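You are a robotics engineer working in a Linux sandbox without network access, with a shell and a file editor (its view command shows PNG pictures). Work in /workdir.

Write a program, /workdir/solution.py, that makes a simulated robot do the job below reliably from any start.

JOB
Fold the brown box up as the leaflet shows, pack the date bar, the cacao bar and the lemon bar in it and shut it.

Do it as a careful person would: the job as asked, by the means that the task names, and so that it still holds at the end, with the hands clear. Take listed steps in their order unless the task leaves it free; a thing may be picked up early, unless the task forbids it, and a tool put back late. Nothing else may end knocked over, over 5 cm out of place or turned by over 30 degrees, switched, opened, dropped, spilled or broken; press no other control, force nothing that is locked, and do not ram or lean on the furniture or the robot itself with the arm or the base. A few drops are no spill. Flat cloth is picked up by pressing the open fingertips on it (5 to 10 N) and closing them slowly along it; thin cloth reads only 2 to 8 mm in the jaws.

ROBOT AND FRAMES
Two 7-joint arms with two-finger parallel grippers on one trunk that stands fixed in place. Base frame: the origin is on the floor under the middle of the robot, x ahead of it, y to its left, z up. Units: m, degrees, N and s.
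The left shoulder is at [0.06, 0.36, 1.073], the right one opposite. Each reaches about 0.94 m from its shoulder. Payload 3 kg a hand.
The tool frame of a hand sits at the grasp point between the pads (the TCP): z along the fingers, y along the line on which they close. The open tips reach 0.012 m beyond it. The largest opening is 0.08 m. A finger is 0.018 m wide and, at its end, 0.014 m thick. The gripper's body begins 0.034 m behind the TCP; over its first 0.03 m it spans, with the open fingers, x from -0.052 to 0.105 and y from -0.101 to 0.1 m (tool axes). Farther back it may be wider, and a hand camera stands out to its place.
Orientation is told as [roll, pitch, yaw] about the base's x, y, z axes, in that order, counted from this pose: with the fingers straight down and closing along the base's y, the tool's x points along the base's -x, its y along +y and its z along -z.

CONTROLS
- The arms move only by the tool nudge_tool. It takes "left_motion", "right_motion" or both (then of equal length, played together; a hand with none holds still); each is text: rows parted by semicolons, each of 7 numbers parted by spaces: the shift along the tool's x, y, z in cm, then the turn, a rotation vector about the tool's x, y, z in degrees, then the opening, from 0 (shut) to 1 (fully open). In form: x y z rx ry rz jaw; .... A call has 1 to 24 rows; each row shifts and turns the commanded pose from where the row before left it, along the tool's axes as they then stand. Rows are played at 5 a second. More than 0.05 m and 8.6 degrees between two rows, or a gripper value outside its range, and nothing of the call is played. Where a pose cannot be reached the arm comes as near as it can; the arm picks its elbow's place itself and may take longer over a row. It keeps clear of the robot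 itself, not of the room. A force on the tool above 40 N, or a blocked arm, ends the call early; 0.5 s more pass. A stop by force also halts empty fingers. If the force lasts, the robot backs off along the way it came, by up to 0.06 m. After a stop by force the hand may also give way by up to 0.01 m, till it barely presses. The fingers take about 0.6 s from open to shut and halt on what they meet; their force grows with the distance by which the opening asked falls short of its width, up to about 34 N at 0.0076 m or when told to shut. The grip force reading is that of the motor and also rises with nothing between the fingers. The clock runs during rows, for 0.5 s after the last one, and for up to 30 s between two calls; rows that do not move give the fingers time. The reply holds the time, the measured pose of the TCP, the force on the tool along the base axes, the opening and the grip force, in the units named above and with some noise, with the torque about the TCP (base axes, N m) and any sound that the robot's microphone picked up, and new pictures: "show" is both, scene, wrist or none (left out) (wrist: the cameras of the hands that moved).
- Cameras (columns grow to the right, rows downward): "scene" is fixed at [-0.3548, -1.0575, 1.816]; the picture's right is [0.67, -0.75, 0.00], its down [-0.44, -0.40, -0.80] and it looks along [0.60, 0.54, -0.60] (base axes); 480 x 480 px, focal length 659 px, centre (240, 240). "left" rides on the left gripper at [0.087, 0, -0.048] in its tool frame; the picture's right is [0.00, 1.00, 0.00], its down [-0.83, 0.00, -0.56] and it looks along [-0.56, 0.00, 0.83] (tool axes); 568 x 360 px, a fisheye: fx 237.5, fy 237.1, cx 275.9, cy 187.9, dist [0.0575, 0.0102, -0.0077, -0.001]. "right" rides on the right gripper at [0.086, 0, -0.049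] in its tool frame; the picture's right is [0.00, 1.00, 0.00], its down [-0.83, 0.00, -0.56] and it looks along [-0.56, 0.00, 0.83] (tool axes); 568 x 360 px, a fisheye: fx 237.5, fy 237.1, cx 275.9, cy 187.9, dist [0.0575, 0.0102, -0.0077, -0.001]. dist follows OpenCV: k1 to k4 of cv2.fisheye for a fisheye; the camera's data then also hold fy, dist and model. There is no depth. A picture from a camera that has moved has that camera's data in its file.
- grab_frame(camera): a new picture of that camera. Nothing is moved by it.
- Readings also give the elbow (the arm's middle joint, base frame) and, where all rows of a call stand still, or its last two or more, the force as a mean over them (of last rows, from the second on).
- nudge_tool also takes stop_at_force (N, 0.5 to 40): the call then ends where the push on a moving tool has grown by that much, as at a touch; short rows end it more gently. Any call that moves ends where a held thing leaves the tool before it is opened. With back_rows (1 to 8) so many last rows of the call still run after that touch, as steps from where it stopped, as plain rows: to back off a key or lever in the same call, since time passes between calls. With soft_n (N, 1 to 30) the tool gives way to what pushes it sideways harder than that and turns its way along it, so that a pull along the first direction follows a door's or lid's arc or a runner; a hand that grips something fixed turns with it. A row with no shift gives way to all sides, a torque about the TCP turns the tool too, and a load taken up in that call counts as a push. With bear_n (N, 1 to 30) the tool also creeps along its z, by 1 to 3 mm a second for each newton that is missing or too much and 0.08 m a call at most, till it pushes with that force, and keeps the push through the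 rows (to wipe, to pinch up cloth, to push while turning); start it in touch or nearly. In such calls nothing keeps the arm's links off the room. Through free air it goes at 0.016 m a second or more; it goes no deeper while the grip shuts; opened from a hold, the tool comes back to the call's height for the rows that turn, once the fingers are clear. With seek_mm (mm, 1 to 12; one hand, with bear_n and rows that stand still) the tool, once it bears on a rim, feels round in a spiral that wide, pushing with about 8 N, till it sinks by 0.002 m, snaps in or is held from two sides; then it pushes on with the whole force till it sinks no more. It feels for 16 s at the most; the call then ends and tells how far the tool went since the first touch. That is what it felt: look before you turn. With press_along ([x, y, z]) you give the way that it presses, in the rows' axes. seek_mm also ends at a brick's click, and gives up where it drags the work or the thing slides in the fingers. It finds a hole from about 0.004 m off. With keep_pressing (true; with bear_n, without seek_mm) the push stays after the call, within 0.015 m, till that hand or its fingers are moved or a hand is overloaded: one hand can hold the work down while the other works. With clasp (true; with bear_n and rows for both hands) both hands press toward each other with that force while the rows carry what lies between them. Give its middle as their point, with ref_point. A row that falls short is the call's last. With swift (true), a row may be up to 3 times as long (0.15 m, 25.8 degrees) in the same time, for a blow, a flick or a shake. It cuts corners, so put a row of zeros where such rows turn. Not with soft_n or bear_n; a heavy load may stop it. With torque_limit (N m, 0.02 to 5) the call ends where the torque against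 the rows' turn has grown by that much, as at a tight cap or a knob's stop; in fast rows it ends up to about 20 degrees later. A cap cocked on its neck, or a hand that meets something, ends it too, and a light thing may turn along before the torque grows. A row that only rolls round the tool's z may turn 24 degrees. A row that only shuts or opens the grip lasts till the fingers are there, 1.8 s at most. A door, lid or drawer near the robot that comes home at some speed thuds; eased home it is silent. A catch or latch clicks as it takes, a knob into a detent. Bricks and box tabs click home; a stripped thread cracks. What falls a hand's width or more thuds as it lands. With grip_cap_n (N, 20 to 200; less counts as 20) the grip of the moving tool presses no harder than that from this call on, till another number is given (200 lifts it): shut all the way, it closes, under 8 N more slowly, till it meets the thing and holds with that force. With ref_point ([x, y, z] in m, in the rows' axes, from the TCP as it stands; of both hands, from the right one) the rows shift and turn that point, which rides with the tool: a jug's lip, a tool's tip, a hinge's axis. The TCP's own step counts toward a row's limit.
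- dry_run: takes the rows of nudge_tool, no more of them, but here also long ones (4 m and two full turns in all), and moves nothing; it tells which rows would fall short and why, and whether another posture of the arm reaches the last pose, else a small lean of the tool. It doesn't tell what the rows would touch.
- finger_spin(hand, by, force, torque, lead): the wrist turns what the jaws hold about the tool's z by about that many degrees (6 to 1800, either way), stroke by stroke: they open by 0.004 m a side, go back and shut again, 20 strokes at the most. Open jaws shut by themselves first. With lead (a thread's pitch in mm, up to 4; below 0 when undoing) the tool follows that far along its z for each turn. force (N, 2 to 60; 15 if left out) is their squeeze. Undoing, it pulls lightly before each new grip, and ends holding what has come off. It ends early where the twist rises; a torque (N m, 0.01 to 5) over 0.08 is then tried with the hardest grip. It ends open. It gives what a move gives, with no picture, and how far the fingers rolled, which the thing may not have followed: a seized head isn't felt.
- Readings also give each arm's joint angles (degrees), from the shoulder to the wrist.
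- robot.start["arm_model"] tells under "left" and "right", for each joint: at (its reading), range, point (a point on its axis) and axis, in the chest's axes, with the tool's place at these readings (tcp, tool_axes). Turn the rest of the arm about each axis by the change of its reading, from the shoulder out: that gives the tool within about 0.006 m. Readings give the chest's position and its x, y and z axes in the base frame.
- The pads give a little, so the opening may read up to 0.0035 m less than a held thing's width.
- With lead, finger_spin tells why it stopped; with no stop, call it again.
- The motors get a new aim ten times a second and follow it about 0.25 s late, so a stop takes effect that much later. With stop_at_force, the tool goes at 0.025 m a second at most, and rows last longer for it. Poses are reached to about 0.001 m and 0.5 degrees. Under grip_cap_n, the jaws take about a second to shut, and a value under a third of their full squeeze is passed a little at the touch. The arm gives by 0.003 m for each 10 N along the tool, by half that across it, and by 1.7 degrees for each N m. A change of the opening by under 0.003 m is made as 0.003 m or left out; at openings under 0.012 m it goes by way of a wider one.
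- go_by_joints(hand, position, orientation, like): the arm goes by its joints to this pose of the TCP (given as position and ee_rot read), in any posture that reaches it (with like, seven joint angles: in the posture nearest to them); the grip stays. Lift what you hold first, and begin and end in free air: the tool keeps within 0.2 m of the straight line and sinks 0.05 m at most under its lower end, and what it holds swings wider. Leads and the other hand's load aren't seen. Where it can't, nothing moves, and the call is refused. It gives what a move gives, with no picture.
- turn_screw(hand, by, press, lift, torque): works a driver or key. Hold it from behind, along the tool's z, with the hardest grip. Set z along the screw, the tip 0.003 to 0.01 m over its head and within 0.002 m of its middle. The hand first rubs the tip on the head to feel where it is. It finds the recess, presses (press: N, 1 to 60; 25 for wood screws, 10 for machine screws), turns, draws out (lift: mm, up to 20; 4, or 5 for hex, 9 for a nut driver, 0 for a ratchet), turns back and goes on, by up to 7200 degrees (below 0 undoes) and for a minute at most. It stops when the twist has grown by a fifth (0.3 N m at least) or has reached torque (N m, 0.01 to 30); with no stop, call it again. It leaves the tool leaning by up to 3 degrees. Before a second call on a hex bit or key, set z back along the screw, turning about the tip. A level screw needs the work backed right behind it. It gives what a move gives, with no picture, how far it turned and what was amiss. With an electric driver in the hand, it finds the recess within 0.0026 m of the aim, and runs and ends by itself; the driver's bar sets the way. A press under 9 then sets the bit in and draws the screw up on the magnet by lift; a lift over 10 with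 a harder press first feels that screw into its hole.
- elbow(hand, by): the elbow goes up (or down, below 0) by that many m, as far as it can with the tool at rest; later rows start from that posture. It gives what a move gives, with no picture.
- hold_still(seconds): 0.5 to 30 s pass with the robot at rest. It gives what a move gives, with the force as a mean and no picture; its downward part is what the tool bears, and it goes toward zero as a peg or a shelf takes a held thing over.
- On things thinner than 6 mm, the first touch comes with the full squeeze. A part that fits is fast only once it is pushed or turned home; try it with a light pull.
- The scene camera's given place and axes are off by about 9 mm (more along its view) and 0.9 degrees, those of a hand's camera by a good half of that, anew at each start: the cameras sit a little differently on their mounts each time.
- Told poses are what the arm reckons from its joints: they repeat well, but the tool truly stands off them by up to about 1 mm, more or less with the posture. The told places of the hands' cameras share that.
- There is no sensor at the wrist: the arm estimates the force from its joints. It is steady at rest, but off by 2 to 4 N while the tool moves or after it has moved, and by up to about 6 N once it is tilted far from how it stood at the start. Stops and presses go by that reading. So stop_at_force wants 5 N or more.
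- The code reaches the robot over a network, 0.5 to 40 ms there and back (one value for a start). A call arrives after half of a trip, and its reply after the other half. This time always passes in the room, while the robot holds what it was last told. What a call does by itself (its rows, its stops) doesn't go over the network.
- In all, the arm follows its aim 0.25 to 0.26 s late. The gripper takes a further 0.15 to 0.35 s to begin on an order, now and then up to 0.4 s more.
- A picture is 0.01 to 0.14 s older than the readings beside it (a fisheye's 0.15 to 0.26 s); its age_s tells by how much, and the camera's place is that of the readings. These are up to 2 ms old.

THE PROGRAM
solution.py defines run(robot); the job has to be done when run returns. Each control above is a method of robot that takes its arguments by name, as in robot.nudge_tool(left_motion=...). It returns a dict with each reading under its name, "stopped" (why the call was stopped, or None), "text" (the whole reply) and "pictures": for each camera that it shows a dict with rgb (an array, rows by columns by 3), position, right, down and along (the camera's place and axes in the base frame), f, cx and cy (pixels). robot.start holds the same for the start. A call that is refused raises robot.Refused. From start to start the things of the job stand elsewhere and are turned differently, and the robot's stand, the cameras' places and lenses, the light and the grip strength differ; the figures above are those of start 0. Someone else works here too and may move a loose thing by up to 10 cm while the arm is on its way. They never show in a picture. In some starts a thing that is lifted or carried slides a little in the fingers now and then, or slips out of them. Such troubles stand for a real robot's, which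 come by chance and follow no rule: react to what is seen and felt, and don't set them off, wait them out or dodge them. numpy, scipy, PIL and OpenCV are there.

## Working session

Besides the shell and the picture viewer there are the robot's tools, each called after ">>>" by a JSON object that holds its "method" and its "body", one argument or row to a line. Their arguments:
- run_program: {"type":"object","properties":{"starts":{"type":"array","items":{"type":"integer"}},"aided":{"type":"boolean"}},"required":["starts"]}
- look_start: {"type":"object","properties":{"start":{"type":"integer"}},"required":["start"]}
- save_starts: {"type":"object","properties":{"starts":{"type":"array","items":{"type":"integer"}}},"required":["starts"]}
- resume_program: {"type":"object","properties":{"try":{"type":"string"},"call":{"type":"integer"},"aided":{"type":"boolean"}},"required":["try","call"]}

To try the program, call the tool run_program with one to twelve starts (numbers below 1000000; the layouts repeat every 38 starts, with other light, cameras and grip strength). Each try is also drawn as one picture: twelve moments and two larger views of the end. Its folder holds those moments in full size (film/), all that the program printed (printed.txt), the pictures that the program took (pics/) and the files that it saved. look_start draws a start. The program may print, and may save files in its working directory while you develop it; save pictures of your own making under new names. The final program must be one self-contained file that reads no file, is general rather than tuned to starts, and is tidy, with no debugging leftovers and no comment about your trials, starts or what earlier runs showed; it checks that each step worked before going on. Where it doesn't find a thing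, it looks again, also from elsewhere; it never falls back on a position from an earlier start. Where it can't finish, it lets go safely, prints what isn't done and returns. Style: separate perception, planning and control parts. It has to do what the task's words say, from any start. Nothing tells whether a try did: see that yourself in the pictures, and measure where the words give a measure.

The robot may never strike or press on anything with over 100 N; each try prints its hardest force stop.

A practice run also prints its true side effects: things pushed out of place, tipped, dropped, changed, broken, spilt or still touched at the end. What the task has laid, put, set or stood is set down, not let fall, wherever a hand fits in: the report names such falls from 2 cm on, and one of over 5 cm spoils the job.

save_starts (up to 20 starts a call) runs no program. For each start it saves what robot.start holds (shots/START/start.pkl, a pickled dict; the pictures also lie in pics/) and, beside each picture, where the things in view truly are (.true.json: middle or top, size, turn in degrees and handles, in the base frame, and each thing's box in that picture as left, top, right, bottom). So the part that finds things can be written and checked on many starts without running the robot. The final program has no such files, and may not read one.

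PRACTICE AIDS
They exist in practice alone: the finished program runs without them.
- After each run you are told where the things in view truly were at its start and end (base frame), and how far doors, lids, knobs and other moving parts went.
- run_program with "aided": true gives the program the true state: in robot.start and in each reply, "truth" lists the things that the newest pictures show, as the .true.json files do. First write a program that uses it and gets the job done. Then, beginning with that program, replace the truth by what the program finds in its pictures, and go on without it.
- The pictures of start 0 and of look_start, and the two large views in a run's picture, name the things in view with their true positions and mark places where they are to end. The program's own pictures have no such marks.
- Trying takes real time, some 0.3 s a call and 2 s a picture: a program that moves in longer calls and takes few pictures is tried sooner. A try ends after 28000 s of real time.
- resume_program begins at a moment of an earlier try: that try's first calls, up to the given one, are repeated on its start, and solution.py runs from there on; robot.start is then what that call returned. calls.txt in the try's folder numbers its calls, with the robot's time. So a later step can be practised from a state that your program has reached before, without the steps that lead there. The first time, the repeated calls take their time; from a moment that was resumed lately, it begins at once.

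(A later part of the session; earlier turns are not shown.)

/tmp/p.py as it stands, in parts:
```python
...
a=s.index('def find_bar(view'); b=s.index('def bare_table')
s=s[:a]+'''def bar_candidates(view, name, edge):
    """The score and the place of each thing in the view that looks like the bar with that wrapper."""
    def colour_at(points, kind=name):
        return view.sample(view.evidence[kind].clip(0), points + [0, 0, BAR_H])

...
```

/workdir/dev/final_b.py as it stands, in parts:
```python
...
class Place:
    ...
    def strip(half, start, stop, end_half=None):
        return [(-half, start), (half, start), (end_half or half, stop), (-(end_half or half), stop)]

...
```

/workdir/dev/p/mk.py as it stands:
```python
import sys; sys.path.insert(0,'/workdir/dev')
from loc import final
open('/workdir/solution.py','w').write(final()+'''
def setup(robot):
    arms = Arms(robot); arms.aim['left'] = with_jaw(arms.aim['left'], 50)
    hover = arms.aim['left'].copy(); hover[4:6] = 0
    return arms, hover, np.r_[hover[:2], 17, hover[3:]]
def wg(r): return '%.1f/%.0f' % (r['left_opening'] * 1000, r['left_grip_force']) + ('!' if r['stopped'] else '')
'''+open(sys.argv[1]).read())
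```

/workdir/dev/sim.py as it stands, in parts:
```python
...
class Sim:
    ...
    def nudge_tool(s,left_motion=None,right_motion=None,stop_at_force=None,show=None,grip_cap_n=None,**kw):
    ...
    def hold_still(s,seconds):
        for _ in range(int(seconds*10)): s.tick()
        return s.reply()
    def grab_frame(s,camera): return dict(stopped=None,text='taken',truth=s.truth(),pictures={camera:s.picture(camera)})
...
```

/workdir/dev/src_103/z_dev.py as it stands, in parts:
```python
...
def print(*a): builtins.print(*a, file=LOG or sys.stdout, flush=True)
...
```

```bash
cd /workdir; ls runs | tail -45 | tr '\n' ' '; for r in 086 087 088 089 090 091 092 093; do for d in runs/${r}_*; do echo "== $d"; sed -n '/^def run/,$p' $d/solution.py | tail -22 | cut -c1-170; head -c 900 $d/printed.txt; done; done 2>/dev/null | head -230
```

```text
085_start160 085_start179 085_start180 085_start184 086_start180 087_start180 088_start180 089_start180 090_start180 091_start180 092_start180 093_start180 094_start188 094_start189 094_start190 094_start191 094_start192 094_start193 094_start194 094_start195 094_start196 094_start197 094_start198 094_start199 095_start189 096_start189 097_start189 098_start189 099_start189 100_start189 101_start189 102_start189 103_start200 103_start201 103_start202 103_start203 103_start204 103_start205 103_start206 103_start207 103_start208 103_start209 103_start210 103_start211 104_start206 == runs/086_start180
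            print("Stopped: %s. Not done: %s." % (trouble, "; ".join(what for what, _ in steps[done:])))
            job.let_go()
            return
    job.step_aside("right")

def setup(robot):
    arms = Arms(robot); arms.aim['left'] = with_jaw(arms.aim['left'], 50)
    hover = arms.aim['left'].copy(); hover[4:6] = 0
    return arms, hover, np.r_[hover[:2], 17, hover[3:]]
def wg(r): return '%.1f/%.0f' % (r['left_opening'] * 1000, r['left_grip_force']) + ('!' if r['stopped'] else '')
def start(robot):
    st = {'t': robot.start['t']}
    def go(*cmds, dx=0.0, **kw):
        r = robot.nudge_tool(left_motion=';'.join('%g 0 0 0 0 0 %.5f' % (dx * (-1) ** i, c / 80) for i, c in enumerate(cmds)), **kw)
        out = '%.1f/%.0f' % (r['left_opening'] * 1000, r['left_grip_force']) + ('!' if r['stopped'] else '') + '(%.1f)' % (r['t'] - st['t'])
        st['t'] = r['t']; st['r'] = r
        return out
    return go, st
def run(robot):
    go, st = start(robot)
    print(robot.start['left_opening'], robot.start['left_position'])
    print(go(50, 28.2), go(28.2), go(50))
0.024 [0.6529, 0.1264, 0.757]
27.9/0(1.3) 27.9/0(0.7) 49.9/0(1.1)
== runs/087_start180
    return go, st
def to_bar(robot, st, x, y, yaw):
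    arms = Arms(robot); arms.reply = st['r']; arms.settle('left'); here = arms.aim['left'] = with_jaw(arms.aim['left'], 50)
    g = [g for g in (waypoint('left', ROOM, (x, y, 5), f, jaw=50) for f in wrap(yaw + 90, 110, 180) + np.array([0, 180])) if within_reach(g, -3)]
    g = min(g, key=lambda w: abs(w[3] - here[3]))
    arms.play({'left': [raised(here, 60), raised(g, 60), g]}, 20); st['t'] = arms.reply['t']
def run(robot):
    go, st = start(robot)
    print(robot.start['left_opening'], robot.start['left_position'])
    for c in (31, 28.5, 26, 23.5, 21, 18.5):
        print('date cap', c, go(c, grip_cap_n=20), go(c, c, c, c, dx=0.05), go(50))
    go(50, grip_cap_n=200)
    to_bar(robot, st, 762, 66, 70)
    print('cacao', go(25, 25), go(50), go(25, 25), go(50))
    short = lambda s: s.split('(')[0] + ('L' if float(s.split('(')[1][:-1]) > 1.4 else '')
    for cap in (200, 20):
        go(50, grip_cap_n=cap)
        for c in np.arange(32.0, 26.9, -0.3):
            out = []
            for k in range(3):
                out.append(short(go(c)) + '>' + short(go(c, c, dx=0.05))); go(50 - 3.3 * k)
            print(cap, round(c, 1), ' '.join(out))
0.0496 [0.6531, 0.1265, 0.7569]
date cap 31 26.0/19!(1.8) 31.2/0(1.3) 50.2/0(1.1)
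date cap 28.5 30.7/0(1.5) 28.3/2(1.3) 50.3/0(1.1)
date cap 26 26.5/7(1.7) 26.8/5(1.3) 49.8/0(1.2)
date cap 23.5 25.8/15(2.1) 25.8/15(1.3) 49.8/0(1.1)
date cap 21 25.6/19(1.9) 25.3/18(1.3) 50.3/0(1.1)
date cap 18.5 25.1/19(1.9) 25.1/18(1.3) 50.1/0(1.1)
cacao 28.0/21(1.8) 50.1/0(0.9) 28.0/24(1.3) 50.0/0(1.2)
200 32.0 32.0/0>32.0/0 32.0/0>32.0/0 32.0/0>32.0/0
200 31.7 32.0/0>32.0/0 32.0/0>32.0/0 32.0/0>32.0/0
200 31.4 31.0/0>31.0/0 31.0/0>31.0/0 31.0/0>31.0/0
200 31.1 31.0/0>31.0/0 31.0/0>31.0/0 31.0/0>31.0/0
200 30.8 31.0/0>31.0/0 31.0/0>31.0/0 31.0/0>31.0/0
200 30.5 31.0/0>31.0/0 31.0/0>31.0/0 31.0/0>31.0/0
200 30.2 30.5/2>30.5/3 30.5/0L>30.5/0 30.5/0L>30.5/0
200 29.9 30.3/3>30.3/3 29.2/7>29.2/7 29.1/7>29.1/7
200 29.6 29.8/3>29.8/2 29.1/8>29.1/8 29.8/3>29.8/3
200 29.3 29.7/4>29.7/4 29.1/7>29.1/7 29.8/3>29.8/== runs/088_start180
    return go, st
def to_bar(robot, st, x, y, yaw):
    arms = Arms(robot); arms.reply = st['r']; arms.settle('left'); here = arms.aim['left'] = with_jaw(arms.aim['left'], 50)
    g = [g for g in (waypoint('left', ROOM, (x, y, 5), f, jaw=50) for f in wrap(yaw + 90, 110, 180) + np.array([0, 180])) if within_reach(g, -3)]
    g = min(g, key=lambda w: abs(w[3] - here[3]))
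    arms.play({'left': [raised(here, 60), raised(g, 60), g]}, 20); st['t'] = arms.reply['t']
def run(robot):
    go, st = start(robot)
    print(robot.start['left_opening'], robot.start['left_position'])
    def mv(z, c, n=3, x=0):
        r = robot.nudge_tool(left_motion=';'.join(['%g 0 %g 0 0 0 %.5f' % (x / 10 / n, -z / 10 / n, c / 80)] * n))
        st['t'] = r['t']; st['r'] = r
        return '%.1f/%.1f' % (r['left_opening'] * 1000, r['left_grip_force']) + ('!' + r['stopped'][-40:] if r['stopped'] else '')
    for c in np.arange(35, 28, -0.5):
        a = go(c + 5)
        b = go(c, c, c); f = st['r']['left_grip_force']
        print(c, a, b, f)
        if f > 1.5: break
    for k in range(6):
        print(mv(24, c), mv(0, c, 5, 40), mv(0, c, 5, -40), mv(-24, c))
        print('  again', go(c + 5), go(c, c, c), st['r']['left_grip_force'])
    print(go(50))
0.0496 [0.6531, 0.1265, 0.7569]
35.0 39.6/0(1.1) 34.6/0(1.3) 0.1
34.5 39.6/0(0.9) 34.6/0(1.6) 0.0
34.0 38.6/0(0.9) 33.6/0(1.3) 0.1
33.5 38.6/0(0.9) 33.6/0(1.5) 0.0
33.0 37.6/0(0.9) 33.2/3!(1.5) 2.8
33.3/3.2 33.3/3.0 33.3/2.3 33.2/2.4
  again 38.2/0(0.9) 31.8/5(1.3) 5.3
31.8/5.1 31.8/5.6 31.8/5.5 31.8/5.4
  again 37.8/0(1.1) 33.5/3(1.5) 2.9
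33.5/3.0 33.5/2.4 33.5/2.9 33.5/2.6
  again 38.5/0(0.9) 31.8/5(1.3) 5.4
31.8/4.9 31.8/5.2 31.8/5.7 31.8/6.0
  again 37.8/0(1.1) 33.5/3(1.3) 2.8
33.5/2.6 33.5/2.9 33.5/2.8 33.5/2.5
  again 38.5/0(1.0) 31.8/5(1.7) 5.0
31.8/5.1 31.8/5.4 31.8/5.6 31.8/5.6
  again 37.8/0(0.9) 33.4/3(1.5) 2.7
50.4/0(0.9)
== runs/089_start180
        return out
    return go, st
def to_bar(robot, st, x, y, yaw):
    arms = Arms(robot); arms.reply = st['r']; arms.settle('left'); here = arms.aim['left'] = with_jaw(arms.aim['left'], 50)
    g = [g for g in (waypoint('left', ROOM, (x, y, 5), f, jaw=50) for f in wrap(yaw + 90, 110, 180) + np.array([0, 180])) if within_reach(g, -3)]
    g = min(g, key=lambda w: abs(w[3] - here[3]))
    arms.play({'left': [raised(here, 60), raised(g, 60), g]}, 20); st['t'] = arms.reply['t']
def run(robot):
    go, st = start(robot)
    rng = np.random.default_rng(1)
    for name, kw in (('moving', dict(dx=0.05)), ('still', {})):
        for c in (32.0, 31.5, 31.0, 30.5):
            out = []
            for k in range(7):
                o = rng.uniform(38, 50)
                go(o)
                out.append(go(*[c] * 6, **kw) if kw else go(c))
                if st['r']['left_grip_force'] < 1:
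                    out.append(go(c, c, dx=0.05))
                    if st['r']['left_grip_force'] < 1: print(name, c, ' '.join(out)); go(50); return
            print(name, c, ' '.join(out))
    print(go(50))
moving 32.0 32.3/3(1.9) 31.6/6(2.3) 32.4/3(1.9) 31.6/6!(1.1) 32.4/3(1.9) 31.7/6(1.9) 32.4/3(1.9)
moving 31.5 32.2/4(2.1) 32.2/4(2.1) 32.1/4(1.9) 32.1/4(2.0) 32.1/4(1.9) 32.1/4(1.9) 32.1/4(1.9)
moving 31.0 31.5/6(2.1) 26.3/19!(1.3) 31.3/0(1.9) 31.3/0(0.9)
== runs/090_start180
    g = [g for g in (waypoint('left', ROOM, (x, y, 5), f, jaw=50) for f in wrap(yaw + 90, 110, 180) + np.array([0, 180])) if within_reach(g, -3)]
    g = min(g, key=lambda w: abs(w[3] - here[3]))
    arms.play({'left': [raised(here, 60), raised(g, 60), g]}, 20); st['t'] = arms.reply['t']
def run(robot):
    arms = Arms(robot); g = with_jaw(arms.aim['left'], 50); g[4:6] = 0; arms.aim['left'][6] = 50
    rng = np.random.default_rng(2); log = []
    nudge = arms.nudge
    def spy(rows, options):
        t = nudge(rows, options); log.append('%.1f/%.0f%s' % (arms.opening('left'), arms.reply['left_grip_force'], '!' if arms.reply['stopped'] else '')); return t
    arms.nudge = spy
    for k in range(45):
        log.clear()
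        arms.play({'left': [with_jaw(g, rng.uniform(54, 58))]}); arms.play({'left': [g]}); log.clear()
        try:
            jaw = arms.take('left', grips('date')); h = with_jaw(g, jaw)
            if k % 3 == 0:
                arms.play({'left': [raised(h, 24), raised(h, 40) + [-30, -60, 0, -40, 0, 0, 0], raised(h, 24)]}, 20, carrying=True)
                arms.lower('left', h, 3)
        except Halt as e:
            print(k, 'HALT', e, ' '.join(log)); break
        print(k, jaw, ' '.join(log))
    arms.play({'left': [g] * 3})
0 32.6 32.9/1 49.9/0 31.7/6 31.7/6 31.7/6
1 33.0 33.2/2
2 33.0 31.8/5
3 33.0 33.3/3 33.3/2 33.3/2
4 33.0 31.8/5
5 33.0 33.5/3
6 33.0 31.8/5 31.8/5 31.8/5
7 32.6 33.1/1 50.1/0 32.6/2
8 32.6 32.9/1 49.9/0 31.8/5
9 32.6 33.0/1 50.0/0 31.7/6 31.7/5 31.7/6
10 32.6 33.0/1 50.0/0 31.8/6
11 32.6 33.0/1 50.0/0 31.8/5
12 32.6 33.0/2 50.0/0 31.7/6 31.7/6 31.7/5
13 33.0 33.4/3
14 33.0 31.8/5
15 33.0 33.5/2 33.5/3 33.3/2
16 33.0 31.8/6
17 32.6 33.1/1 50.1/0 32.6/3
18 32.6 32.9/2 49.9/0 31.8/5 31.8/6 31.8/6
19 32.2 33.1/2 50.1/0 32.7/2 49.7/0 31.7/6
20 32.6 33.0/2 50.0/0 31.8/5
21 32.6 33.1/2 50.1/0 32.6/2 32.6/2 32.6/2
22 32.6 33.1/2 50.1/0 32.9/3
23 33.0 33.5/3
24 33.0 31.8/5 31.8/5 31.8/5
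25 33.0 33.5/3
26 33.0 31.8/6
27 33.0 33.4/2 33.5/3 33.1/1
28 32.2 33.2/0 50.2/0 32.7/2 49.7/0 31.7/6
29 32.6 33.0/2 50.1/0 31.8/6
30 32.6 33.0/1 50.0/0 31.8/5 31.8/5 31.8/6
31 32.6 33.0/1 50.0/0 31.8/6
32 32.6 33== runs/091_start180
    return go, st
def to_bar(robot, st, x, y, yaw):
    arms = Arms(robot); arms.reply = st['r']; arms.settle('left'); here = arms.aim['left'] = with_jaw(arms.aim['left'], 50)
    g = [g for g in (waypoint('left', ROOM, (x, y, 5), f, jaw=50) for f in wrap(yaw + 90, 110, 180) + np.array([0, 180])) if within_reach(g, -3)]
    g = min(g, key=lambda w: abs(w[3] - here[3]))
    arms.play({'left': [raised(here, 60), raised(g, 60), g]}, 20); st['t'] = arms.reply['t']
import time
def run(robot):
    go, st = start(robot)
    r = robot.dry_run(left_motion='0 0 0 0 0 0 0.5'); print(sorted(r))
    poll = (lambda: robot.dry_run(left_motion='0 0 0 0 0 0 0.5')) if 'left_opening' in r else None
    n = 14 if poll else 6
    poll = poll or (lambda: robot.grab_frame(camera='scene'))
    for c in (33.0, 33.0, 33.0, 33.0, 32.5, 32.5):
        go(60, 60); t0 = st['t']
        out = [go(c, dx=0.1)]
        for i in range(n):
            time.sleep(0.04); r = poll()
            out.append('%.2f:%.1f/%.1f' % (r['t'] - t0, r['left_opening'] * 1000, r['left_grip_force']))
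        st['t'] = r['t']
        print(c, ' '.join(out), go(c, c, dx=-0.05))
    go(50)
['every row is in reach', 'pictures', 'stopped', 'text']
Traceback (most recent call last):
  File "solution.py", line 1577, in run
    out.append('%.2f:%.1f/%.1f' % (r['t'] - t0, r['left_opening'] * 1000, r['left_grip_force']))
                                   ~^^^^^
KeyError: 't'
== runs/092_start180
    def go(*cmds, dx=0.0, **kw):
        r = robot.nudge_tool(left_motion=';'.join('%g 0 0 0 0 0 %.5f' % (dx * (-1) ** i, c / 80) for i, c in enumerate(cmds)), **kw)
        out = '%.1f/%.0f' % (r['left_opening'] * 1000, r['left_grip_force']) + ('!' if r['stopped'] else '') + '(%.1f)' % (r['t'] - st['t'])
        st['t'] = r['t']; st['r'] = r
        return out
    return go, st
def to_bar(robot, st, x, y, yaw):
    arms = Arms(robot); arms.reply = st['r']; arms.settle('left'); here = arms.aim['left'] = with_jaw(arms.aim['left'], 50)
```

```bash
cd /workdir; tail -n 16 runs/090_start180/printed.txt; for r in 092 093; do d=$(ls -d runs/${r}_*); echo "== $d"; awk '/^def run/{n++} n>=2' $d/solution.py | cut -c1-190; head -c 3500 $d/printed.txt; done
cat > dev/p/a.py <<'E'
import time
def run(robot):
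    def go(order, dx=0.0, n=1):
        r = robot.nudge_tool(left_motion=';'.join(['%g 0 0 0 0 0 %.4f' % (dx, order / 80)] * n))
        return '%.2f:' % r['t'] + wg(r)
    out = [go(32.5, 0.02)]
    for i in range(10):
        r = robot.grab_frame(camera='scene'); time.sleep(0.05)
        out.append('%.2f:%.1f/%.1f' % (r['t'], r['left_opening'] * 1000, r['left_grip_force']))
    print(' '.join(out), go(32.5, -0.02))
E
python3 dev/p/mk.py dev/p/a.py
```

```text
29 32.6 33.0/2 50.1/0 31.8/6
30 32.6 33.0/1 50.0/0 31.8/5 31.8/5 31.8/6
31 32.6 33.0/1 50.0/0 31.8/6
32 32.6 33.0/1 50.0/0 31.7/6
33 32.6 33.0/1 50.0/0 31.8/5 31.8/6 31.8/5
34 32.6 33.2/2 50.2/0 32.8/2
35 33.0 33.3/2
36 33.0 31.8/5 31.8/5 31.8/6
37 33.0 33.5/2
38 33.0 31.8/5
39 33.0 33.3/3 33.5/3 33.2/1
40 28.3 33.0/0 50.0/0 33.0/0 50.0/0 32.0/0 50.0/0 28.7/3
41 28.3 32.7/0 49.7/0 32.7/0 49.7/0 32.7/0 49.7/0 28.0/6
42 28.3 33.0/0 50.0/0 33.0/0 50.0/0 32.0/0 50.0/0 28.7/3 28.7/3 28.7/2
43 28.3 32.7/0 49.7/0 32.7/0 49.7/0 32.7/0 49.7/0 28.0/6
44 28.3 33.0/0 50.0/0 33.0/0 50.0/0 32.0/0 50.0/0 28.7/3
== runs/092_start180
def run(robot):
    go, st = start(robot)
    for c in (33.0, 32.5):
      for o in (40, 40, 40, 40, 50, 50, 50, 50, 64, 64, 64, 64):
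        out = [go(o, o), go(c, dx=0.1)]
        for i in range(2):
            r = robot.hold_still(seconds=0.5)
            out.append('%.1f/%.1f' % (r['left_opening'] * 1000, r['left_grip_force']))
        st['t'] = r['t']
        print(c, ' '.join(out), go(c, dx=-0.1), go(c))
    go(50)
33.0 39.6/0(1.3) 33.3/3(1.2) 33.3/2.7 33.2/2.6 33.1/2(0.8) 33.2/2(0.7)
33.0 40.2/0(1.1) 31.8/5(1.2) 31.8/5.3 31.8/5.0 31.8/5(0.7) 31.8/6(0.7)
33.0 39.8/0(1.3) 33.3/2(1.2) 33.4/2.6 33.4/2.4 33.4/3(0.7) 33.5/3(0.7)
33.0 40.5/0(1.3) 31.8/6(1.2) 31.8/5.2 31.8/5.1 31.8/5(0.7) 31.8/6(0.7)
33.0 49.8/0(1.3) 33.5/2(1.2) 33.5/2.3 33.5/2.7 33.5/3(0.7) 33.5/2(0.7)
33.0 50.5/0(1.3) 31.8/6(1.2) 31.8/6.0 31.8/5.1 31.8/5(0.8) 31.8/6(0.6)
33.0 49.8/0(1.4) 33.5/2(1.2) 33.5/2.8 33.5/2.6 33.5/3(0.7) 33.5/2(0.7)
33.0 50.5/0(1.3) 32.4/1(1.2) 33.3/3.5 33.3/3.6 33.3/3(0.7) 33.2/4(0.7)
33.0 64.2/0(1.3) 32.1/1(1.2) 33.2/2.6 33.3/3.8 33.3/3(0.7) 33.3/4(0.7)
33.0 64.3/0(1.3) 31.8/5(1.2) 31.8/5.3 31.8/5.7 31.8/6(0.7) 31.8/6(0.7)
33.0 63.8/0(1.3) 33.5/2(1.2) 33.5/2.3 33.5/2.8 33.4/3(0.7) 33.5/2(0.7)
33.0 64.5/0(1.3) 31.8/5(1.3) 31.8/5.1 31.8/5.1 31.8/6(0.7) 31.8/6(0.7)
32.5 39.8/0(1.1) 31.7/6(1.2) 31.7/6.1 31.7/5.4 31.7/6(0.7) 31.7/6(0.7)
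32.5 39.7/0(1.1) 31.7/6(1.2) 31.7/5.8 31.7/6.4 31.7/6(0.8) 31.7/6(0.6)
32.5 39.7/0(1.4) 31.7/6(1.2) 31.7/6.1 31.7/5.6 31.7/6(0.7) 31.7/6(0.7)
32.5 39.7/0(1.1) 31.7/6(1.2) 31.7/6.3 31.7/6.0 31.7/6(0.7) 31.7/6(0.7)
32.5 49.7/0(1.3) 31.7/6(1.2) 31.7/5.9 31.7/5.9 31.7/6(0.7) 31.7/6(0.7)
32.5 49.7/0(1.3) 31.7/6(1.2) 31.8/5.6 31.8/5.7 31.7/6(0.7) 31.8/6(0.7)
32.5 49.8/0(1.3) 31.7/6(1.2) 31.7/6.0 31.7/6.3 31.7/5(0.7) 31.7/6(0.7)
32.5 49.7/0(1.4) 31.8/5!(1.0) 31.8/5.1 31.8/6.2 31.8/6(0.7) 31.8/6(0.8)
32.5 63.8/0(1.5) 31.7/6(1.2) 31.7/5.3 31.7/6.4 31.7/6(0.7) 31.7/6(0.7)
32.5 63.7/0(1.5) 31.7/6(1.2) 31.7/6.2 31.7/6.1 31.7/6(0.7) 31.7/6(0.7)
32.5 63.7/0(1.3) 31.6/6(1.3) 31.6/6.7 31.6/6.4 31.6/6(0.7) 31.6/6(0.7)
32.5 63.6/0(1.3) 31.7/6(1.2) 31.7/4.7 31.7/5.6 31.7/6(0.7) 31.7/6(0.7)
== runs/093_start180
def run(robot):
    go, st = start(robot)
    rng = np.random.default_rng(5); out = []
    for k in range(110):
        go(rng.uniform(44, 56)); c = 32.5
        s = go(c, c, c).split('(')[0]; f = st['r']['left_grip_force']
        if f < 0.5 or f > 9:
            s += '>' + go(c, c, c).split('(')[0]
        out.append(s)
        if len(out) > 3 and all('>' in s for s in out[-3:]): break
    print(' '.join(out))
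    go(50)
31.7/6 31.7/6 31.6/6 31.7/6 31.7/6 31.7/6 31.7/6 31.7/6 31.7/6 31.6/6 31.7/6 31.7/6 31.7/5! 31.8/6 31.7/6 31.7/6 31.7/5 31.8/6 31.7/5 31.7/5 31.7/5! 31.8/6! 31.7/6 31.7/6 31.7/6! 31.8/5! 31.7/6 31.7/6! 31.7/6! 31.7/6! 31.8/6 31.7/6! 31.8/6! 31.7/5 31.8/6! 31.7/6! 31.7/5! 31.7/6! 31.7/6! 31.8/6! 31.7/6 31.7/5 31.7/6 31.7/6 31.7/6 31.8/5 31.7/6 31.7/6 31.7/6 31.7/5 31.6/6 31.7/5 31.7/6 31.6/6 31.7/6 31.7/6 31.7/5 31.7/6 31.6/6 31.7/6 31.7/6 31.6/6 31.6/6 31.7/6 31.7/6 31.7/6 31.7/5! 31.7/6! 31.7/6 31.7/6 31.7/6 31.7/6! 31.7/6! 31.7/5! 31.7/6! 31.7/6! 31.7/6 31.6/6 31.7/6 31.7/6! 31.7/6! 31.7/6! 31.7/6! 31.7/5! 31.7/6! 31.7/6! 31.7/6! 31.6/7 31.7/6! 31.7/6 31.6/6 31.6/6 31.6/6 31.6/6 32.1/0>32.1/0 32.1/0>32.1/0 32.1/0>32.1/0
```

>>> {"method": "resume_program", "body": {
  "try": "103_start206",
  "call": 314
}}

```text
start 206: the program crashed; ended at 595 s after 2 calls; force stops 0; side effects: bar date broken; bar date is still touched; picture: runs/105_start206/film.png
truly, at the start (base frame, m): brown box middle [0.64, -0.278, 0.741], turned 172.0 degrees; date bar middle [0.623, 0.004, 0.749], turned 21.0 degrees; brown box inside top [0.64, -0.279, 0.743], turned 172.0 degrees; cacao bar middle [0.686, 0.106, 0.749], turned -66.0 degrees; lemon bar middle [0.834, 0.048, 0.749], turned 36.0 degrees; pothos cutting middle [0.669, 0.185, 0.824], turned -20.0 degrees; pothos cutting middle [0.723, 0.185, 0.824], turned 20.0 degrees; glass tube middle [0.669, 0.275, 0.813], turned -90.0 degrees; pothos cutting middle [0.777, 0.185, 0.824], turned -5.0 degrees; glass tube middle [0.723, 0.275, 0.813], turned -90.0 degrees; glass tube middle [0.777, 0.275, 0.813], turned -90.0 degrees; pothos cutting middle [0.831, 0.185, 0.824], turned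 10.0 degrees; cutting holder middle [0.75, 0.185, 0.777], turned -90.0 degrees; brown box right side middle [0.538, -0.264, 0.741], turned to 0.0 degrees (shut 90.0, open 0.0); glass tube middle [0.831, 0.275, 0.813], turned -90.0 degrees; brown box right back ear middle [0.526, -0.356, 0.741], turned to 0.0 degrees (shut 90.0, open 0.0)
truly, at the end (base frame, m): brown box middle [0.604, -0.161, 0.741], turned 163.0 degrees; date bar middle [0.622, 0.004, 0.749], turned 21.0 degrees; brown box inside top [0.604, -0.163, 0.743], turned 163.0 degrees; cacao bar middle [0.686, 0.106, 0.749], turned -66.0 degrees; lemon bar middle [0.834, 0.048, 0.749], turned 36.0 degrees; brown box front wall middle [0.625, -0.092, 0.763], turned to 89.3 degrees (shut 90.0, open 0.0); brown box wall top middle [0.624, -0.096, 0.785], turned to 87.0 degrees (shut 90.0, open 0.0); brown box inner wall middle [0.623, -0.099, 0.764], turned to 92.0 degrees (shut 90.0, open 0.0); brown box left front ear middle [0.676, -0.112, 0.764], turned to 89.5 degrees (shut 90.0, open 0.0); brown box right side middle [0.526, -0.138, 0.763], turned to 89.9 degrees (shut 90.0, open 0.0); brown box left side middle [0.683, -0.185, 0.763], turned to 88.9 degrees (shut 90.0, open 0.0); cutting holder middle [0.75, 0.185, 0.777], turned -90.0 degrees; brown box right back ear middle [0.53, -0.209, 0.763], turned to 92.1 degrees (shut 90.0, open 0.0); brown box lid flap middle [0.539, -0.38, 0.838], turned to 63.7 degrees (shut 90.0, open 0.0); brown box left back ear middle [0.64, -0.242, 0.763], turned to 92.7 degrees (shut 90.0, open 0.0); brown box back wall middle [0.578, -0.248, 0.751], turned to 27.4 degrees (shut 90.0, open 0.0)
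truly, parts that move: brown box right side turns from 90 (shut) to 0 (open) degrees: 0 at the start, 0 to 89.9 on the way, 89.9 at the end; brown box right back ear turns from 90 (shut) to 0 (open) degrees: 0 at the start, 0 to 92.1 on the way, 92.1 at the end; brown box front wall turns from 90 (shut) to 0 (open) degrees: 89.3 at the start, 89.3 to 89.3 on the way, 89.3 at the end; brown box wall top turns from 90 (shut) to 0 (open) degrees: 87 at the start, 87 to 87 on the way, 87 at the end; brown box inner wall turns from 90 (shut) to 0 (open) degrees: 92 at the start, 92 to 92 on the way, 92 at the end; brown box left front ear turns from 90 (shut) to 0 (open) degrees: 89.5 at the start, 89.5 to 89.5 on the way, 89.5 at the end; brown box left side turns from 90 (shut) to 0 (open) degrees: 88.9 at the start, 88.9 to 88.9 on the way, 88.9 at the end; brown box lid flap turns from 90 (shut) to 0 (open) degrees: 63.7 at the start, 63.7 to 63.7 on the way, 63.7 at the end
Traceback (most recent call last):
  File "solution.py", line 1565, in run
    out.append('%.2f:%.1f/%.1f' % (r['t'], r['left_opening'] * 1000, r['left_grip_force']))
                                   ~^^^^^
KeyError: 't'
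```

```bash
cd /workdir; cat > dev/p/v.py <<'E'
import sys, subprocess
body = sys.argv[1]
open('/workdir/dev/p/a.py', 'w').write('''
def run(robot):
    def go(order, n=1, dx=0.0, **kw):
        orders = order if isinstance(order, (list, tuple)) else [order] * n
        r = robot.nudge_tool(left_motion=';'.join('%g 0 0 0 0 0 %.4f' % (dx, o / 80) for o in orders), **kw)
        print(order, '%.2f' % r['t'], wg(r), r['stopped'] or '')
    def hold(s=0.5):
        r = robot.hold_still(seconds=s); print('hold', '%.2f' % r['t'], wg(r))
''' + ''.join('    ' + l.strip() + '\n' for l in body.split(';')))
subprocess.run(['python3', '/workdir/dev/p/mk.py', '/workdir/dev/p/a.py'])
E
python3 dev/p/v.py "go(43.5, 1, 0.02); hold(); hold(); go(37.5, 1, -0.02); hold(); hold(); go(32.5, 1, 0.02); hold(); hold(); go(50)"
```

```text
(no output)
```

>>> {"method": "resume_program", "body": {
  "try": "103_start206",
  "call": 314
}}

```text
start 206: the program ran to its end; ended at 604 s after 10 calls; force stops 0; side effects: bar date broken; picture: runs/106_start206/film.png
truly, at the start (base frame, m): brown box middle [0.64, -0.278, 0.741], turned 172.0 degrees; date bar middle [0.623, 0.004, 0.749], turned 21.0 degrees; brown box inside top [0.64, -0.279, 0.743], turned 172.0 degrees; cacao bar middle [0.686, 0.106, 0.749], turned -66.0 degrees; lemon bar middle [0.834, 0.048, 0.749], turned 36.0 degrees; pothos cutting middle [0.669, 0.185, 0.824], turned -20.0 degrees; pothos cutting middle [0.723, 0.185, 0.824], turned 20.0 degrees; glass tube middle [0.669, 0.275, 0.813], turned -90.0 degrees; pothos cutting middle [0.777, 0.185, 0.824], turned -5.0 degrees; glass tube middle [0.723, 0.275, 0.813], turned -90.0 degrees; glass tube middle [0.777, 0.275, 0.813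], turned -90.0 degrees; pothos cutting middle [0.831, 0.185, 0.824], turned 10.0 degrees; cutting holder middle [0.75, 0.185, 0.777], turned -90.0 degrees; brown box right side middle [0.538, -0.264, 0.741], turned to 0.0 degrees (shut 90.0, open 0.0); glass tube middle [0.831, 0.275, 0.813], turned -90.0 degrees; brown box right back ear middle [0.526, -0.356, 0.741], turned to 0.0 degrees (shut 90.0, open 0.0)
truly, at the end (base frame, m): brown box middle [0.604, -0.161, 0.741], turned 163.0 degrees; date bar middle [0.622, 0.004, 0.749], turned 21.0 degrees; brown box inside top [0.604, -0.163, 0.743], turned 163.0 degrees; cacao bar middle [0.686, 0.106, 0.749], turned -66.0 degrees; lemon bar middle [0.834, 0.048, 0.749], turned 36.0 degrees; brown box front wall middle [0.625, -0.092, 0.763], turned to 89.3 degrees (shut 90.0, open 0.0); brown box wall top middle [0.624, -0.096, 0.785], turned to 87.0 degrees (shut 90.0, open 0.0); brown box inner wall middle [0.623, -0.099, 0.764], turned to 92.0 degrees (shut 90.0, open 0.0); brown box left front ear middle [0.676, -0.112, 0.764], turned to 89.5 degrees (shut 90.0, open 0.0); brown box right side middle [0.526, -0.138, 0.763], turned to 89.9 degrees (shut 90.0, open 0.0); brown box left side middle [0.683, -0.185, 0.763], turned to 88.9 degrees (shut 90.0, open 0.0); cutting holder middle [0.75, 0.185, 0.777], turned -90.0 degrees; brown box right back ear middle [0.53, -0.209, 0.763], turned to 92.1 degrees (shut 90.0, open 0.0); brown box lid flap middle [0.539, -0.38, 0.838], turned to 63.7 degrees (shut 90.0, open 0.0); brown box left back ear middle [0.64, -0.242, 0.763], turned to 92.7 degrees (shut 90.0, open 0.0); brown box back wall middle [0.578, -0.248, 0.751], turned to 27.4 degrees (shut 90.0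, open 0.0)
truly, parts that move: brown box right side turns from 90 (shut) to 0 (open) degrees: 0 at the start, 0 to 89.9 on the way, 89.9 at the end; brown box right back ear turns from 90 (shut) to 0 (open) degrees: 0 at the start, 0 to 92.1 on the way, 92.1 at the end; brown box front wall turns from 90 (shut) to 0 (open) degrees: 89.3 at the start, 89.3 to 89.3 on the way, 89.3 at the end; brown box wall top turns from 90 (shut) to 0 (open) degrees: 87 at the start, 87 to 87 on the way, 87 at the end; brown box inner wall turns from 90 (shut) to 0 (open) degrees: 92 at the start, 92 to 92 on the way, 92 at the end; brown box left front ear turns from 90 (shut) to 0 (open) degrees: 89.5 at the start, 89.5 to 89.5 on the way, 89.5 at the end; brown box left side turns from 90 (shut) to 0 (open) degrees: 88.9 at the start, 88.9 to 88.9 on the way, 88.9 at the end; brown box lid flap turns from 90 (shut) to 0 (open) degrees: 63.7 at the start, 63.7 to 63.7 on the way, 63.7 at the end
43.5 595.10 43.0/0 
hold 596.20 43.0/0
hold 597.20 43.0/0
37.5 598.30 37.0/0 
hold 599.40 37.0/0
hold 600.40 37.0/0
32.5 601.30 32.1/0 
hold 602.40 32.1/0
hold 603.40 32.1/0
50 604.40 50.1/0
```

```bash
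cd /workdir; python3 dev/p/v.py "hold(); go(32.5, 1, 0.02); hold(); hold(); go(50)"
```

```text
(no output)
```

>>> {"method": "resume_program", "body": {
  "try": "103_start206",
  "call": 314
}}

```text
start 206: the program ran to its end; ended at 599 s after 5 calls; force stops 0; side effects: bar date broken; picture: runs/107_start206/film.png
truly, at the start (base frame, m): brown box middle [0.64, -0.278, 0.741], turned 172.0 degrees; date bar middle [0.623, 0.004, 0.749], turned 21.0 degrees; brown box inside top [0.64, -0.279, 0.743], turned 172.0 degrees; cacao bar middle [0.686, 0.106, 0.749], turned -66.0 degrees; lemon bar middle [0.834, 0.048, 0.749], turned 36.0 degrees; pothos cutting middle [0.669, 0.185, 0.824], turned -20.0 degrees; pothos cutting middle [0.723, 0.185, 0.824], turned 20.0 degrees; glass tube middle [0.669, 0.275, 0.813], turned -90.0 degrees; pothos cutting middle [0.777, 0.185, 0.824], turned -5.0 degrees; glass tube middle [0.723, 0.275, 0.813], turned -90.0 degrees; glass tube middle [0.777, 0.275, 0.813], turned -90.0 degrees; pothos cutting middle [0.831, 0.185, 0.824], turned 10.0 degrees; cutting holder middle [0.75, 0.185, 0.777], turned -90.0 degrees; brown box right side middle [0.538, -0.264, 0.741], turned to 0.0 degrees (shut 90.0, open 0.0); glass tube middle [0.831, 0.275, 0.813], turned -90.0 degrees; brown box right back ear middle [0.526, -0.356, 0.741], turned to 0.0 degrees (shut 90.0, open 0.0)
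truly, at the end (base frame, m): brown box middle [0.604, -0.161, 0.741], turned 163.0 degrees; date bar middle [0.622, 0.004, 0.749], turned 21.0 degrees; brown box inside top [0.604, -0.163, 0.743], turned 163.0 degrees; cacao bar middle [0.686, 0.106, 0.749], turned -66.0 degrees; lemon bar middle [0.834, 0.048, 0.749], turned 36.0 degrees; brown box front wall middle [0.625, -0.092, 0.763], turned to 89.3 degrees (shut 90.0, open 0.0); brown box wall top middle [0.624, -0.096, 0.785], turned to 87.0 degrees (shut 90.0, open 0.0); brown box inner wall middle [0.623, -0.099, 0.764], turned to 92.0 degrees (shut 90.0, open 0.0); brown box left front ear middle [0.676, -0.112, 0.764], turned to 89.5 degrees (shut 90.0, open 0.0); brown box right side middle [0.526, -0.138, 0.763], turned to 89.9 degrees (shut 90.0, open 0.0); brown box left side middle [0.683, -0.185, 0.763], turned to 88.9 degrees (shut 90.0, open 0.0); cutting holder middle [0.75, 0.185, 0.777], turned -90.0 degrees; brown box right back ear middle [0.53, -0.209, 0.763], turned to 92.1 degrees (shut 90.0, open 0.0); brown box lid flap middle [0.539, -0.38, 0.838], turned to 63.7 degrees (shut 90.0, open 0.0); brown box left back ear middle [0.64, -0.242, 0.763], turned to 92.7 degrees (shut 90.0, open 0.0); brown box back wall middle [0.578, -0.248, 0.751], turned to 27.4 degrees (shut 90.0, open 0.0)
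truly, parts that move: brown box right side turns from 90 (shut) to 0 (open) degrees: 0 at the start, 0 to 89.9 on the way, 89.9 at the end; brown box right back ear turns from 90 (shut) to 0 (open) degrees: 0 at the start, 0 to 92.1 on the way, 92.1 at the end; brown box front wall turns from 90 (shut) to 0 (open) degrees: 89.3 at the start, 89.3 to 89.3 on the way, 89.3 at the end; brown box wall top turns from 90 (shut) to 0 (open) degrees: 87 at the start, 87 to 87 on the way, 87 at the end; brown box inner wall turns from 90 (shut) to 0 (open) degrees: 92 at the start, 92 to 92 on the way, 92 at the end; brown box left front ear turns from 90 (shut) to 0 (open) degrees: 89.5 at the start, 89.5 to 89.5 on the way, 89.5 at the end; brown box left side turns from 90 (shut) to 0 (open) degrees: 88.9 at the start, 88.9 to 88.9 on the way, 88.9 at the end; brown box lid flap turns from 90 (shut) to 0 (open) degrees: 63.7 at the start, 63.7 to 63.7 on the way, 63.7 at the end
hold 595.00 50.0/0
32.5 596.20 32.1/0 
hold 597.20 32.1/0
hold 598.20 32.1/0
50 599.40 50.1/0
```

```bash
cd /workdir; python3 dev/p/v.py "go(32.5, 1, 0.02); hold(); hold(); hold(); go(50)"
```

```text
(no output)
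```

>>> {"method": "resume_program", "body": {
  "try": "103_start206",
  "call": 314
}}

```text
start 206: the program ran to its end; ended at 599 s after 5 calls; force stops 0; side effects: bar date broken; picture: runs/108_start206/film.png
truly, at the start (base frame, m): brown box middle [0.64, -0.278, 0.741], turned 172.0 degrees; date bar middle [0.623, 0.004, 0.749], turned 21.0 degrees; brown box inside top [0.64, -0.279, 0.743], turned 172.0 degrees; cacao bar middle [0.686, 0.106, 0.749], turned -66.0 degrees; lemon bar middle [0.834, 0.048, 0.749], turned 36.0 degrees; pothos cutting middle [0.669, 0.185, 0.824], turned -20.0 degrees; pothos cutting middle [0.723, 0.185, 0.824], turned 20.0 degrees; glass tube middle [0.669, 0.275, 0.813], turned -90.0 degrees; pothos cutting middle [0.777, 0.185, 0.824], turned -5.0 degrees; glass tube middle [0.723, 0.275, 0.813], turned -90.0 degrees; glass tube middle [0.777, 0.275, 0.813], turned -90.0 degrees; pothos cutting middle [0.831, 0.185, 0.824], turned 10.0 degrees; cutting holder middle [0.75, 0.185, 0.777], turned -90.0 degrees; brown box right side middle [0.538, -0.264, 0.741], turned to 0.0 degrees (shut 90.0, open 0.0); glass tube middle [0.831, 0.275, 0.813], turned -90.0 degrees; brown box right back ear middle [0.526, -0.356, 0.741], turned to 0.0 degrees (shut 90.0, open 0.0)
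truly, at the end (base frame, m): brown box middle [0.604, -0.161, 0.741], turned 163.0 degrees; date bar middle [0.622, 0.004, 0.749], turned 21.0 degrees; brown box inside top [0.604, -0.163, 0.743], turned 163.0 degrees; cacao bar middle [0.686, 0.106, 0.749], turned -66.0 degrees; lemon bar middle [0.834, 0.048, 0.749], turned 36.0 degrees; brown box front wall middle [0.625, -0.092, 0.763], turned to 89.3 degrees (shut 90.0, open 0.0); brown box wall top middle [0.624, -0.096, 0.785], turned to 87.0 degrees (shut 90.0, open 0.0); brown box inner wall middle [0.623, -0.099, 0.764], turned to 92.0 degrees (shut 90.0, open 0.0); brown box left front ear middle [0.676, -0.112, 0.764], turned to 89.5 degrees (shut 90.0, open 0.0); brown box right side middle [0.526, -0.138, 0.763], turned to 89.9 degrees (shut 90.0, open 0.0); brown box left side middle [0.683, -0.185, 0.763], turned to 88.9 degrees (shut 90.0, open 0.0); cutting holder middle [0.75, 0.185, 0.777], turned -90.0 degrees; brown box right back ear middle [0.53, -0.209, 0.763], turned to 92.1 degrees (shut 90.0, open 0.0); brown box lid flap middle [0.539, -0.38, 0.838], turned to 63.7 degrees (shut 90.0, open 0.0); brown box left back ear middle [0.64, -0.242, 0.763], turned to 92.7 degrees (shut 90.0, open 0.0); brown box back wall middle [0.578, -0.248, 0.751], turned to 27.4 degrees (shut 90.0, open 0.0)
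truly, parts that move: brown box right side turns from 90 (shut) to 0 (open) degrees: 0 at the start, 0 to 89.9 on the way, 89.9 at the end; brown box right back ear turns from 90 (shut) to 0 (open) degrees: 0 at the start, 0 to 92.1 on the way, 92.1 at the end; brown box front wall turns from 90 (shut) to 0 (open) degrees: 89.3 at the start, 89.3 to 89.3 on the way, 89.3 at the end; brown box wall top turns from 90 (shut) to 0 (open) degrees: 87 at the start, 87 to 87 on the way, 87 at the end; brown box inner wall turns from 90 (shut) to 0 (open) degrees: 92 at the start, 92 to 92 on the way, 92 at the end; brown box left front ear turns from 90 (shut) to 0 (open) degrees: 89.5 at the start, 89.5 to 89.5 on the way, 89.5 at the end; brown box left side turns from 90 (shut) to 0 (open) degrees: 88.9 at the start, 88.9 to 88.9 on the way, 88.9 at the end; brown box lid flap turns from 90 (shut) to 0 (open) degrees: 63.7 at the start, 63.7 to 63.7 on the way, 63.7 at the end
32.5 595.10 32.1/0 
hold 596.20 32.1/0
hold 597.20 32.1/0
hold 598.20 32.1/0
50 599.40 50.1/0
```

```bash
cd /workdir; sed -n 268,300p runs/103_start206/calls.txt; grep -n grab_frame runs/103_start206/calls.txt | tail -16 | cut -d: -f2 | tr '\n' ';'; echo; ls -la --time-style=full-iso runs/104_start206 runs/103_start206 | cut -c30-; grep -n grab_frame runs/094_start190/calls.txt | tail -16 | cut -d: -f2 | tr '\n' ';'
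```

```text
268 526.9 s nudge_tool
269 527.8 s nudge_tool
270 527.9 s grab_frame
271 529.2 s nudge_tool
272 530.2 s nudge_tool
273 530.2 s grab_frame
274 531.6 s nudge_tool
275 532.6 s nudge_tool
276 532.6 s grab_frame
277 540.1 s nudge_tool
278 541.4 s nudge_tool
279 541.5 s grab_frame
280 542.7 s nudge_tool
281 544.1 s nudge_tool
282 545.6 s nudge_tool
283 546.3 s nudge_tool
284 548.7 s nudge_tool
285 550.3 s nudge_tool
286 552.0 s nudge_tool
287 553.5 s nudge_tool
288 555.0 s nudge_tool
289 555.9 s nudge_tool
290 557.4 s nudge_tool
291 559.2 s nudge_tool
292 560.7 s nudge_tool
293 562.2 s nudge_tool
294 563.6 s nudge_tool
295 565.9 s nudge_tool
296 567.5 s nudge_tool
297 568.2 s nudge_tool
298 569.3 s nudge_tool
299 571.7 s go_by_joints
300 574.3 s go_by_joints
265 517.9 s grab_frame;270 527.9 s grab_frame;273 530.2 s grab_frame;276 532.6 s grab_frame;279 541.5 s grab_frame;305 579.6 s grab_frame;310 589.2 s grab_frame;335 624.8 s grab_frame;340 632.8 s grab_frame;365 668.9 s grab_frame;370 676.9 s grab_frame;395 713.2 s grab_frame;400 721.2 s grab_frame;425 756.9 s grab_frame;430 764.9 s grab_frame;455 800.4 s grab_frame;


 4096 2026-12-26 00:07:02.146989594 +0000 .
12288 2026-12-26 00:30:36.399041283 +0000 ..
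10501 1970-01-01 00:00:00.000000000 +0000 calls.txt
 4096 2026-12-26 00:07:02.110989592 +0000 film
20621 1970-01-01 00:00:00.000000000 +0000 film.png
 4096 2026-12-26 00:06:04.381771236 +0000 pics
   84 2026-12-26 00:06:05.046987507 +0000 printed.txt
72508 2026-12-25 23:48:34.636243205 +0000 solution.py



 4096 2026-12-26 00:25:33.067030197 +0000 .
12288 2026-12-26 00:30:36.399041283 +0000 ..
 7234 1970-01-01 00:00:00.000000000 +0000 calls.txt
 4096 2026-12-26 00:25:33.059030197 +0000 film
86363 1970-01-01 00:00:00.000000000 +0000 film.png
 2099 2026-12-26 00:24:52.952086168 +0000 printed.txt
73291 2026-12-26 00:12:18.433988450 +0000 solution.py
243 463.1 s grab_frame;251 480.1 s grab_frame;265 513.6 s grab_frame;270 523.2 s grab_frame;273 525.5 s grab_frame;276 527.5 s grab_frame;285 546.8 s grab_frame;308 582.8 s grab_frame;313 592.8 s grab_frame;336 635.0 s grab_frame;341 642.1 s grab_frame;361 677.7 s grab_frame;372 697.1 s grab_frame;386 724.1 s grab_frame;389 726.5 s grab_frame;411 764.5 s grab_frame;
```

```bash
cd /workdir; python3 dev/p/v.py "print(robot.start['left_position'], robot.start['left_ee_rot'], wg(robot.start)); go(32.5, 5); go(50, 3); go(32, 5); go(50, 3); go(27.9, 5); go(27.9, 4); go(50, 3)"
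```

```text
(no output)
```

>>> {"method": "resume_program", "body": {
  "try": "103_start206",
  "call": 283
}}

```text
start 206: the program ran to its end; ended at 558 s after 7 calls; force stops 0; side effects: bar date broken; picture: runs/109_start206/film.png
truly, at the start (base frame, m): brown box middle [0.64, -0.278, 0.741], turned 172.0 degrees; date bar middle [0.623, 0.004, 0.749], turned 21.0 degrees; brown box inside top [0.64, -0.279, 0.743], turned 172.0 degrees; cacao bar middle [0.686, 0.106, 0.749], turned -66.0 degrees; lemon bar middle [0.834, 0.048, 0.749], turned 36.0 degrees; pothos cutting middle [0.669, 0.185, 0.824], turned -20.0 degrees; pothos cutting middle [0.723, 0.185, 0.824], turned 20.0 degrees; glass tube middle [0.669, 0.275, 0.813], turned -90.0 degrees; pothos cutting middle [0.777, 0.185, 0.824], turned -5.0 degrees; glass tube middle [0.723, 0.275, 0.813], turned -90.0 degrees; glass tube middle [0.777, 0.275, 0.813], turned -90.0 degrees; pothos cutting middle [0.831, 0.185, 0.824], turned 10.0 degrees; cutting holder middle [0.75, 0.185, 0.777], turned -90.0 degrees; brown box right side middle [0.538, -0.264, 0.741], turned to 0.0 degrees (shut 90.0, open 0.0); glass tube middle [0.831, 0.275, 0.813], turned -90.0 degrees; brown box right back ear middle [0.526, -0.356, 0.741], turned to 0.0 degrees (shut 90.0, open 0.0)
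truly, at the end (base frame, m): brown box middle [0.604, -0.161, 0.741], turned 163.0 degrees; date bar middle [0.622, 0.003, 0.749], turned 21.0 degrees; brown box inside top [0.604, -0.163, 0.743], turned 163.0 degrees; cacao bar middle [0.686, 0.106, 0.749], turned -66.0 degrees; lemon bar middle [0.834, 0.048, 0.749], turned 36.0 degrees; brown box front wall middle [0.625, -0.092, 0.763], turned to 89.3 degrees (shut 90.0, open 0.0); brown box right front ear middle [0.572, -0.08, 0.763], turned to 89.5 degrees (shut 90.0, open 0.0); brown box wall top middle [0.624, -0.096, 0.785], turned to 87.0 degrees (shut 90.0, open 0.0); brown box inner wall middle [0.623, -0.099, 0.764], turned to 92.0 degrees (shut 90.0, open 0.0); brown box left front ear middle [0.676, -0.112, 0.764], turned to 89.5 degrees (shut 90.0, open 0.0); brown box right side middle [0.526, -0.138, 0.763], turned to 89.9 degrees (shut 90.0, open 0.0); brown box left side middle [0.683, -0.185, 0.763], turned to 88.9 degrees (shut 90.0, open 0.0); pothos cutting middle [0.669, 0.185, 0.824], turned -20.0 degrees; pothos cutting middle [0.723, 0.185, 0.824], turned 20.0 degrees; cutting holder middle [0.75, 0.185, 0.777], turned -90.0 degrees; brown box right back ear middle [0.53, -0.209, 0.763], turned to 92.1 degrees (shut 90.0, open 0.0)
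truly, parts that move: brown box right side turns from 90 (shut) to 0 (open) degrees: 0 at the start, 0 to 135.9 on the way, 89.9 at the end; brown box right back ear turns from 90 (shut) to 0 (open) degrees: 0 at the start, -2.7 to 172 on the way, 92.1 at the end; brown box right front ear turns from 90 (shut) to 0 (open) degrees: -0 at the start, -2.7 to 172 on the way, 89.5 at the end; brown box back wall turns from 90 (shut) to 0 (open) degrees: -0 at the start, -1.2 to 82.9 on the way, 27.4 at the end; brown box front wall turns from 90 (shut) to 0 (open) degrees: -0 at the start, -0 to 92.6 on the way, 89.3 at the end; brown box left side turns from 90 (shut) to 0 (open) degrees: 0 at the start, 0 to 136.3 on the way, 88.9 at the end; brown box left back ear turns from 90 (shut) to 0 (open) degrees: 0 at the start, -3.1 to 172 on the way, 92.7 at the end; brown box left front ear turns from 90 (shut) to 0 (open) degrees: -0 at the start, -3.1 to 172 on the way, 89.5 at the end
[0.6224, 0.0004, 0.757] [0.1, 0.1, -68.7] 50.4/0
32.5 548.70 32.2/0 
50 550.30 50.2/0 
32 552.00 32.2/0 
50 553.50 50.2/0 
27.9 555.00 24.5/26! stopped in row 3 (left hand): the held thing left the tool; the commanded pose is now the measured one
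27.9 556.30 28.0/0 
50 557.80 50.0/0
```

```bash
cd /workdir; python3 dev/p/v.py "go(32.5, 1, 0.02); go(32.5, 1, -0.02); hold(); hold(); go(50)"
```

```text
(no output)
```

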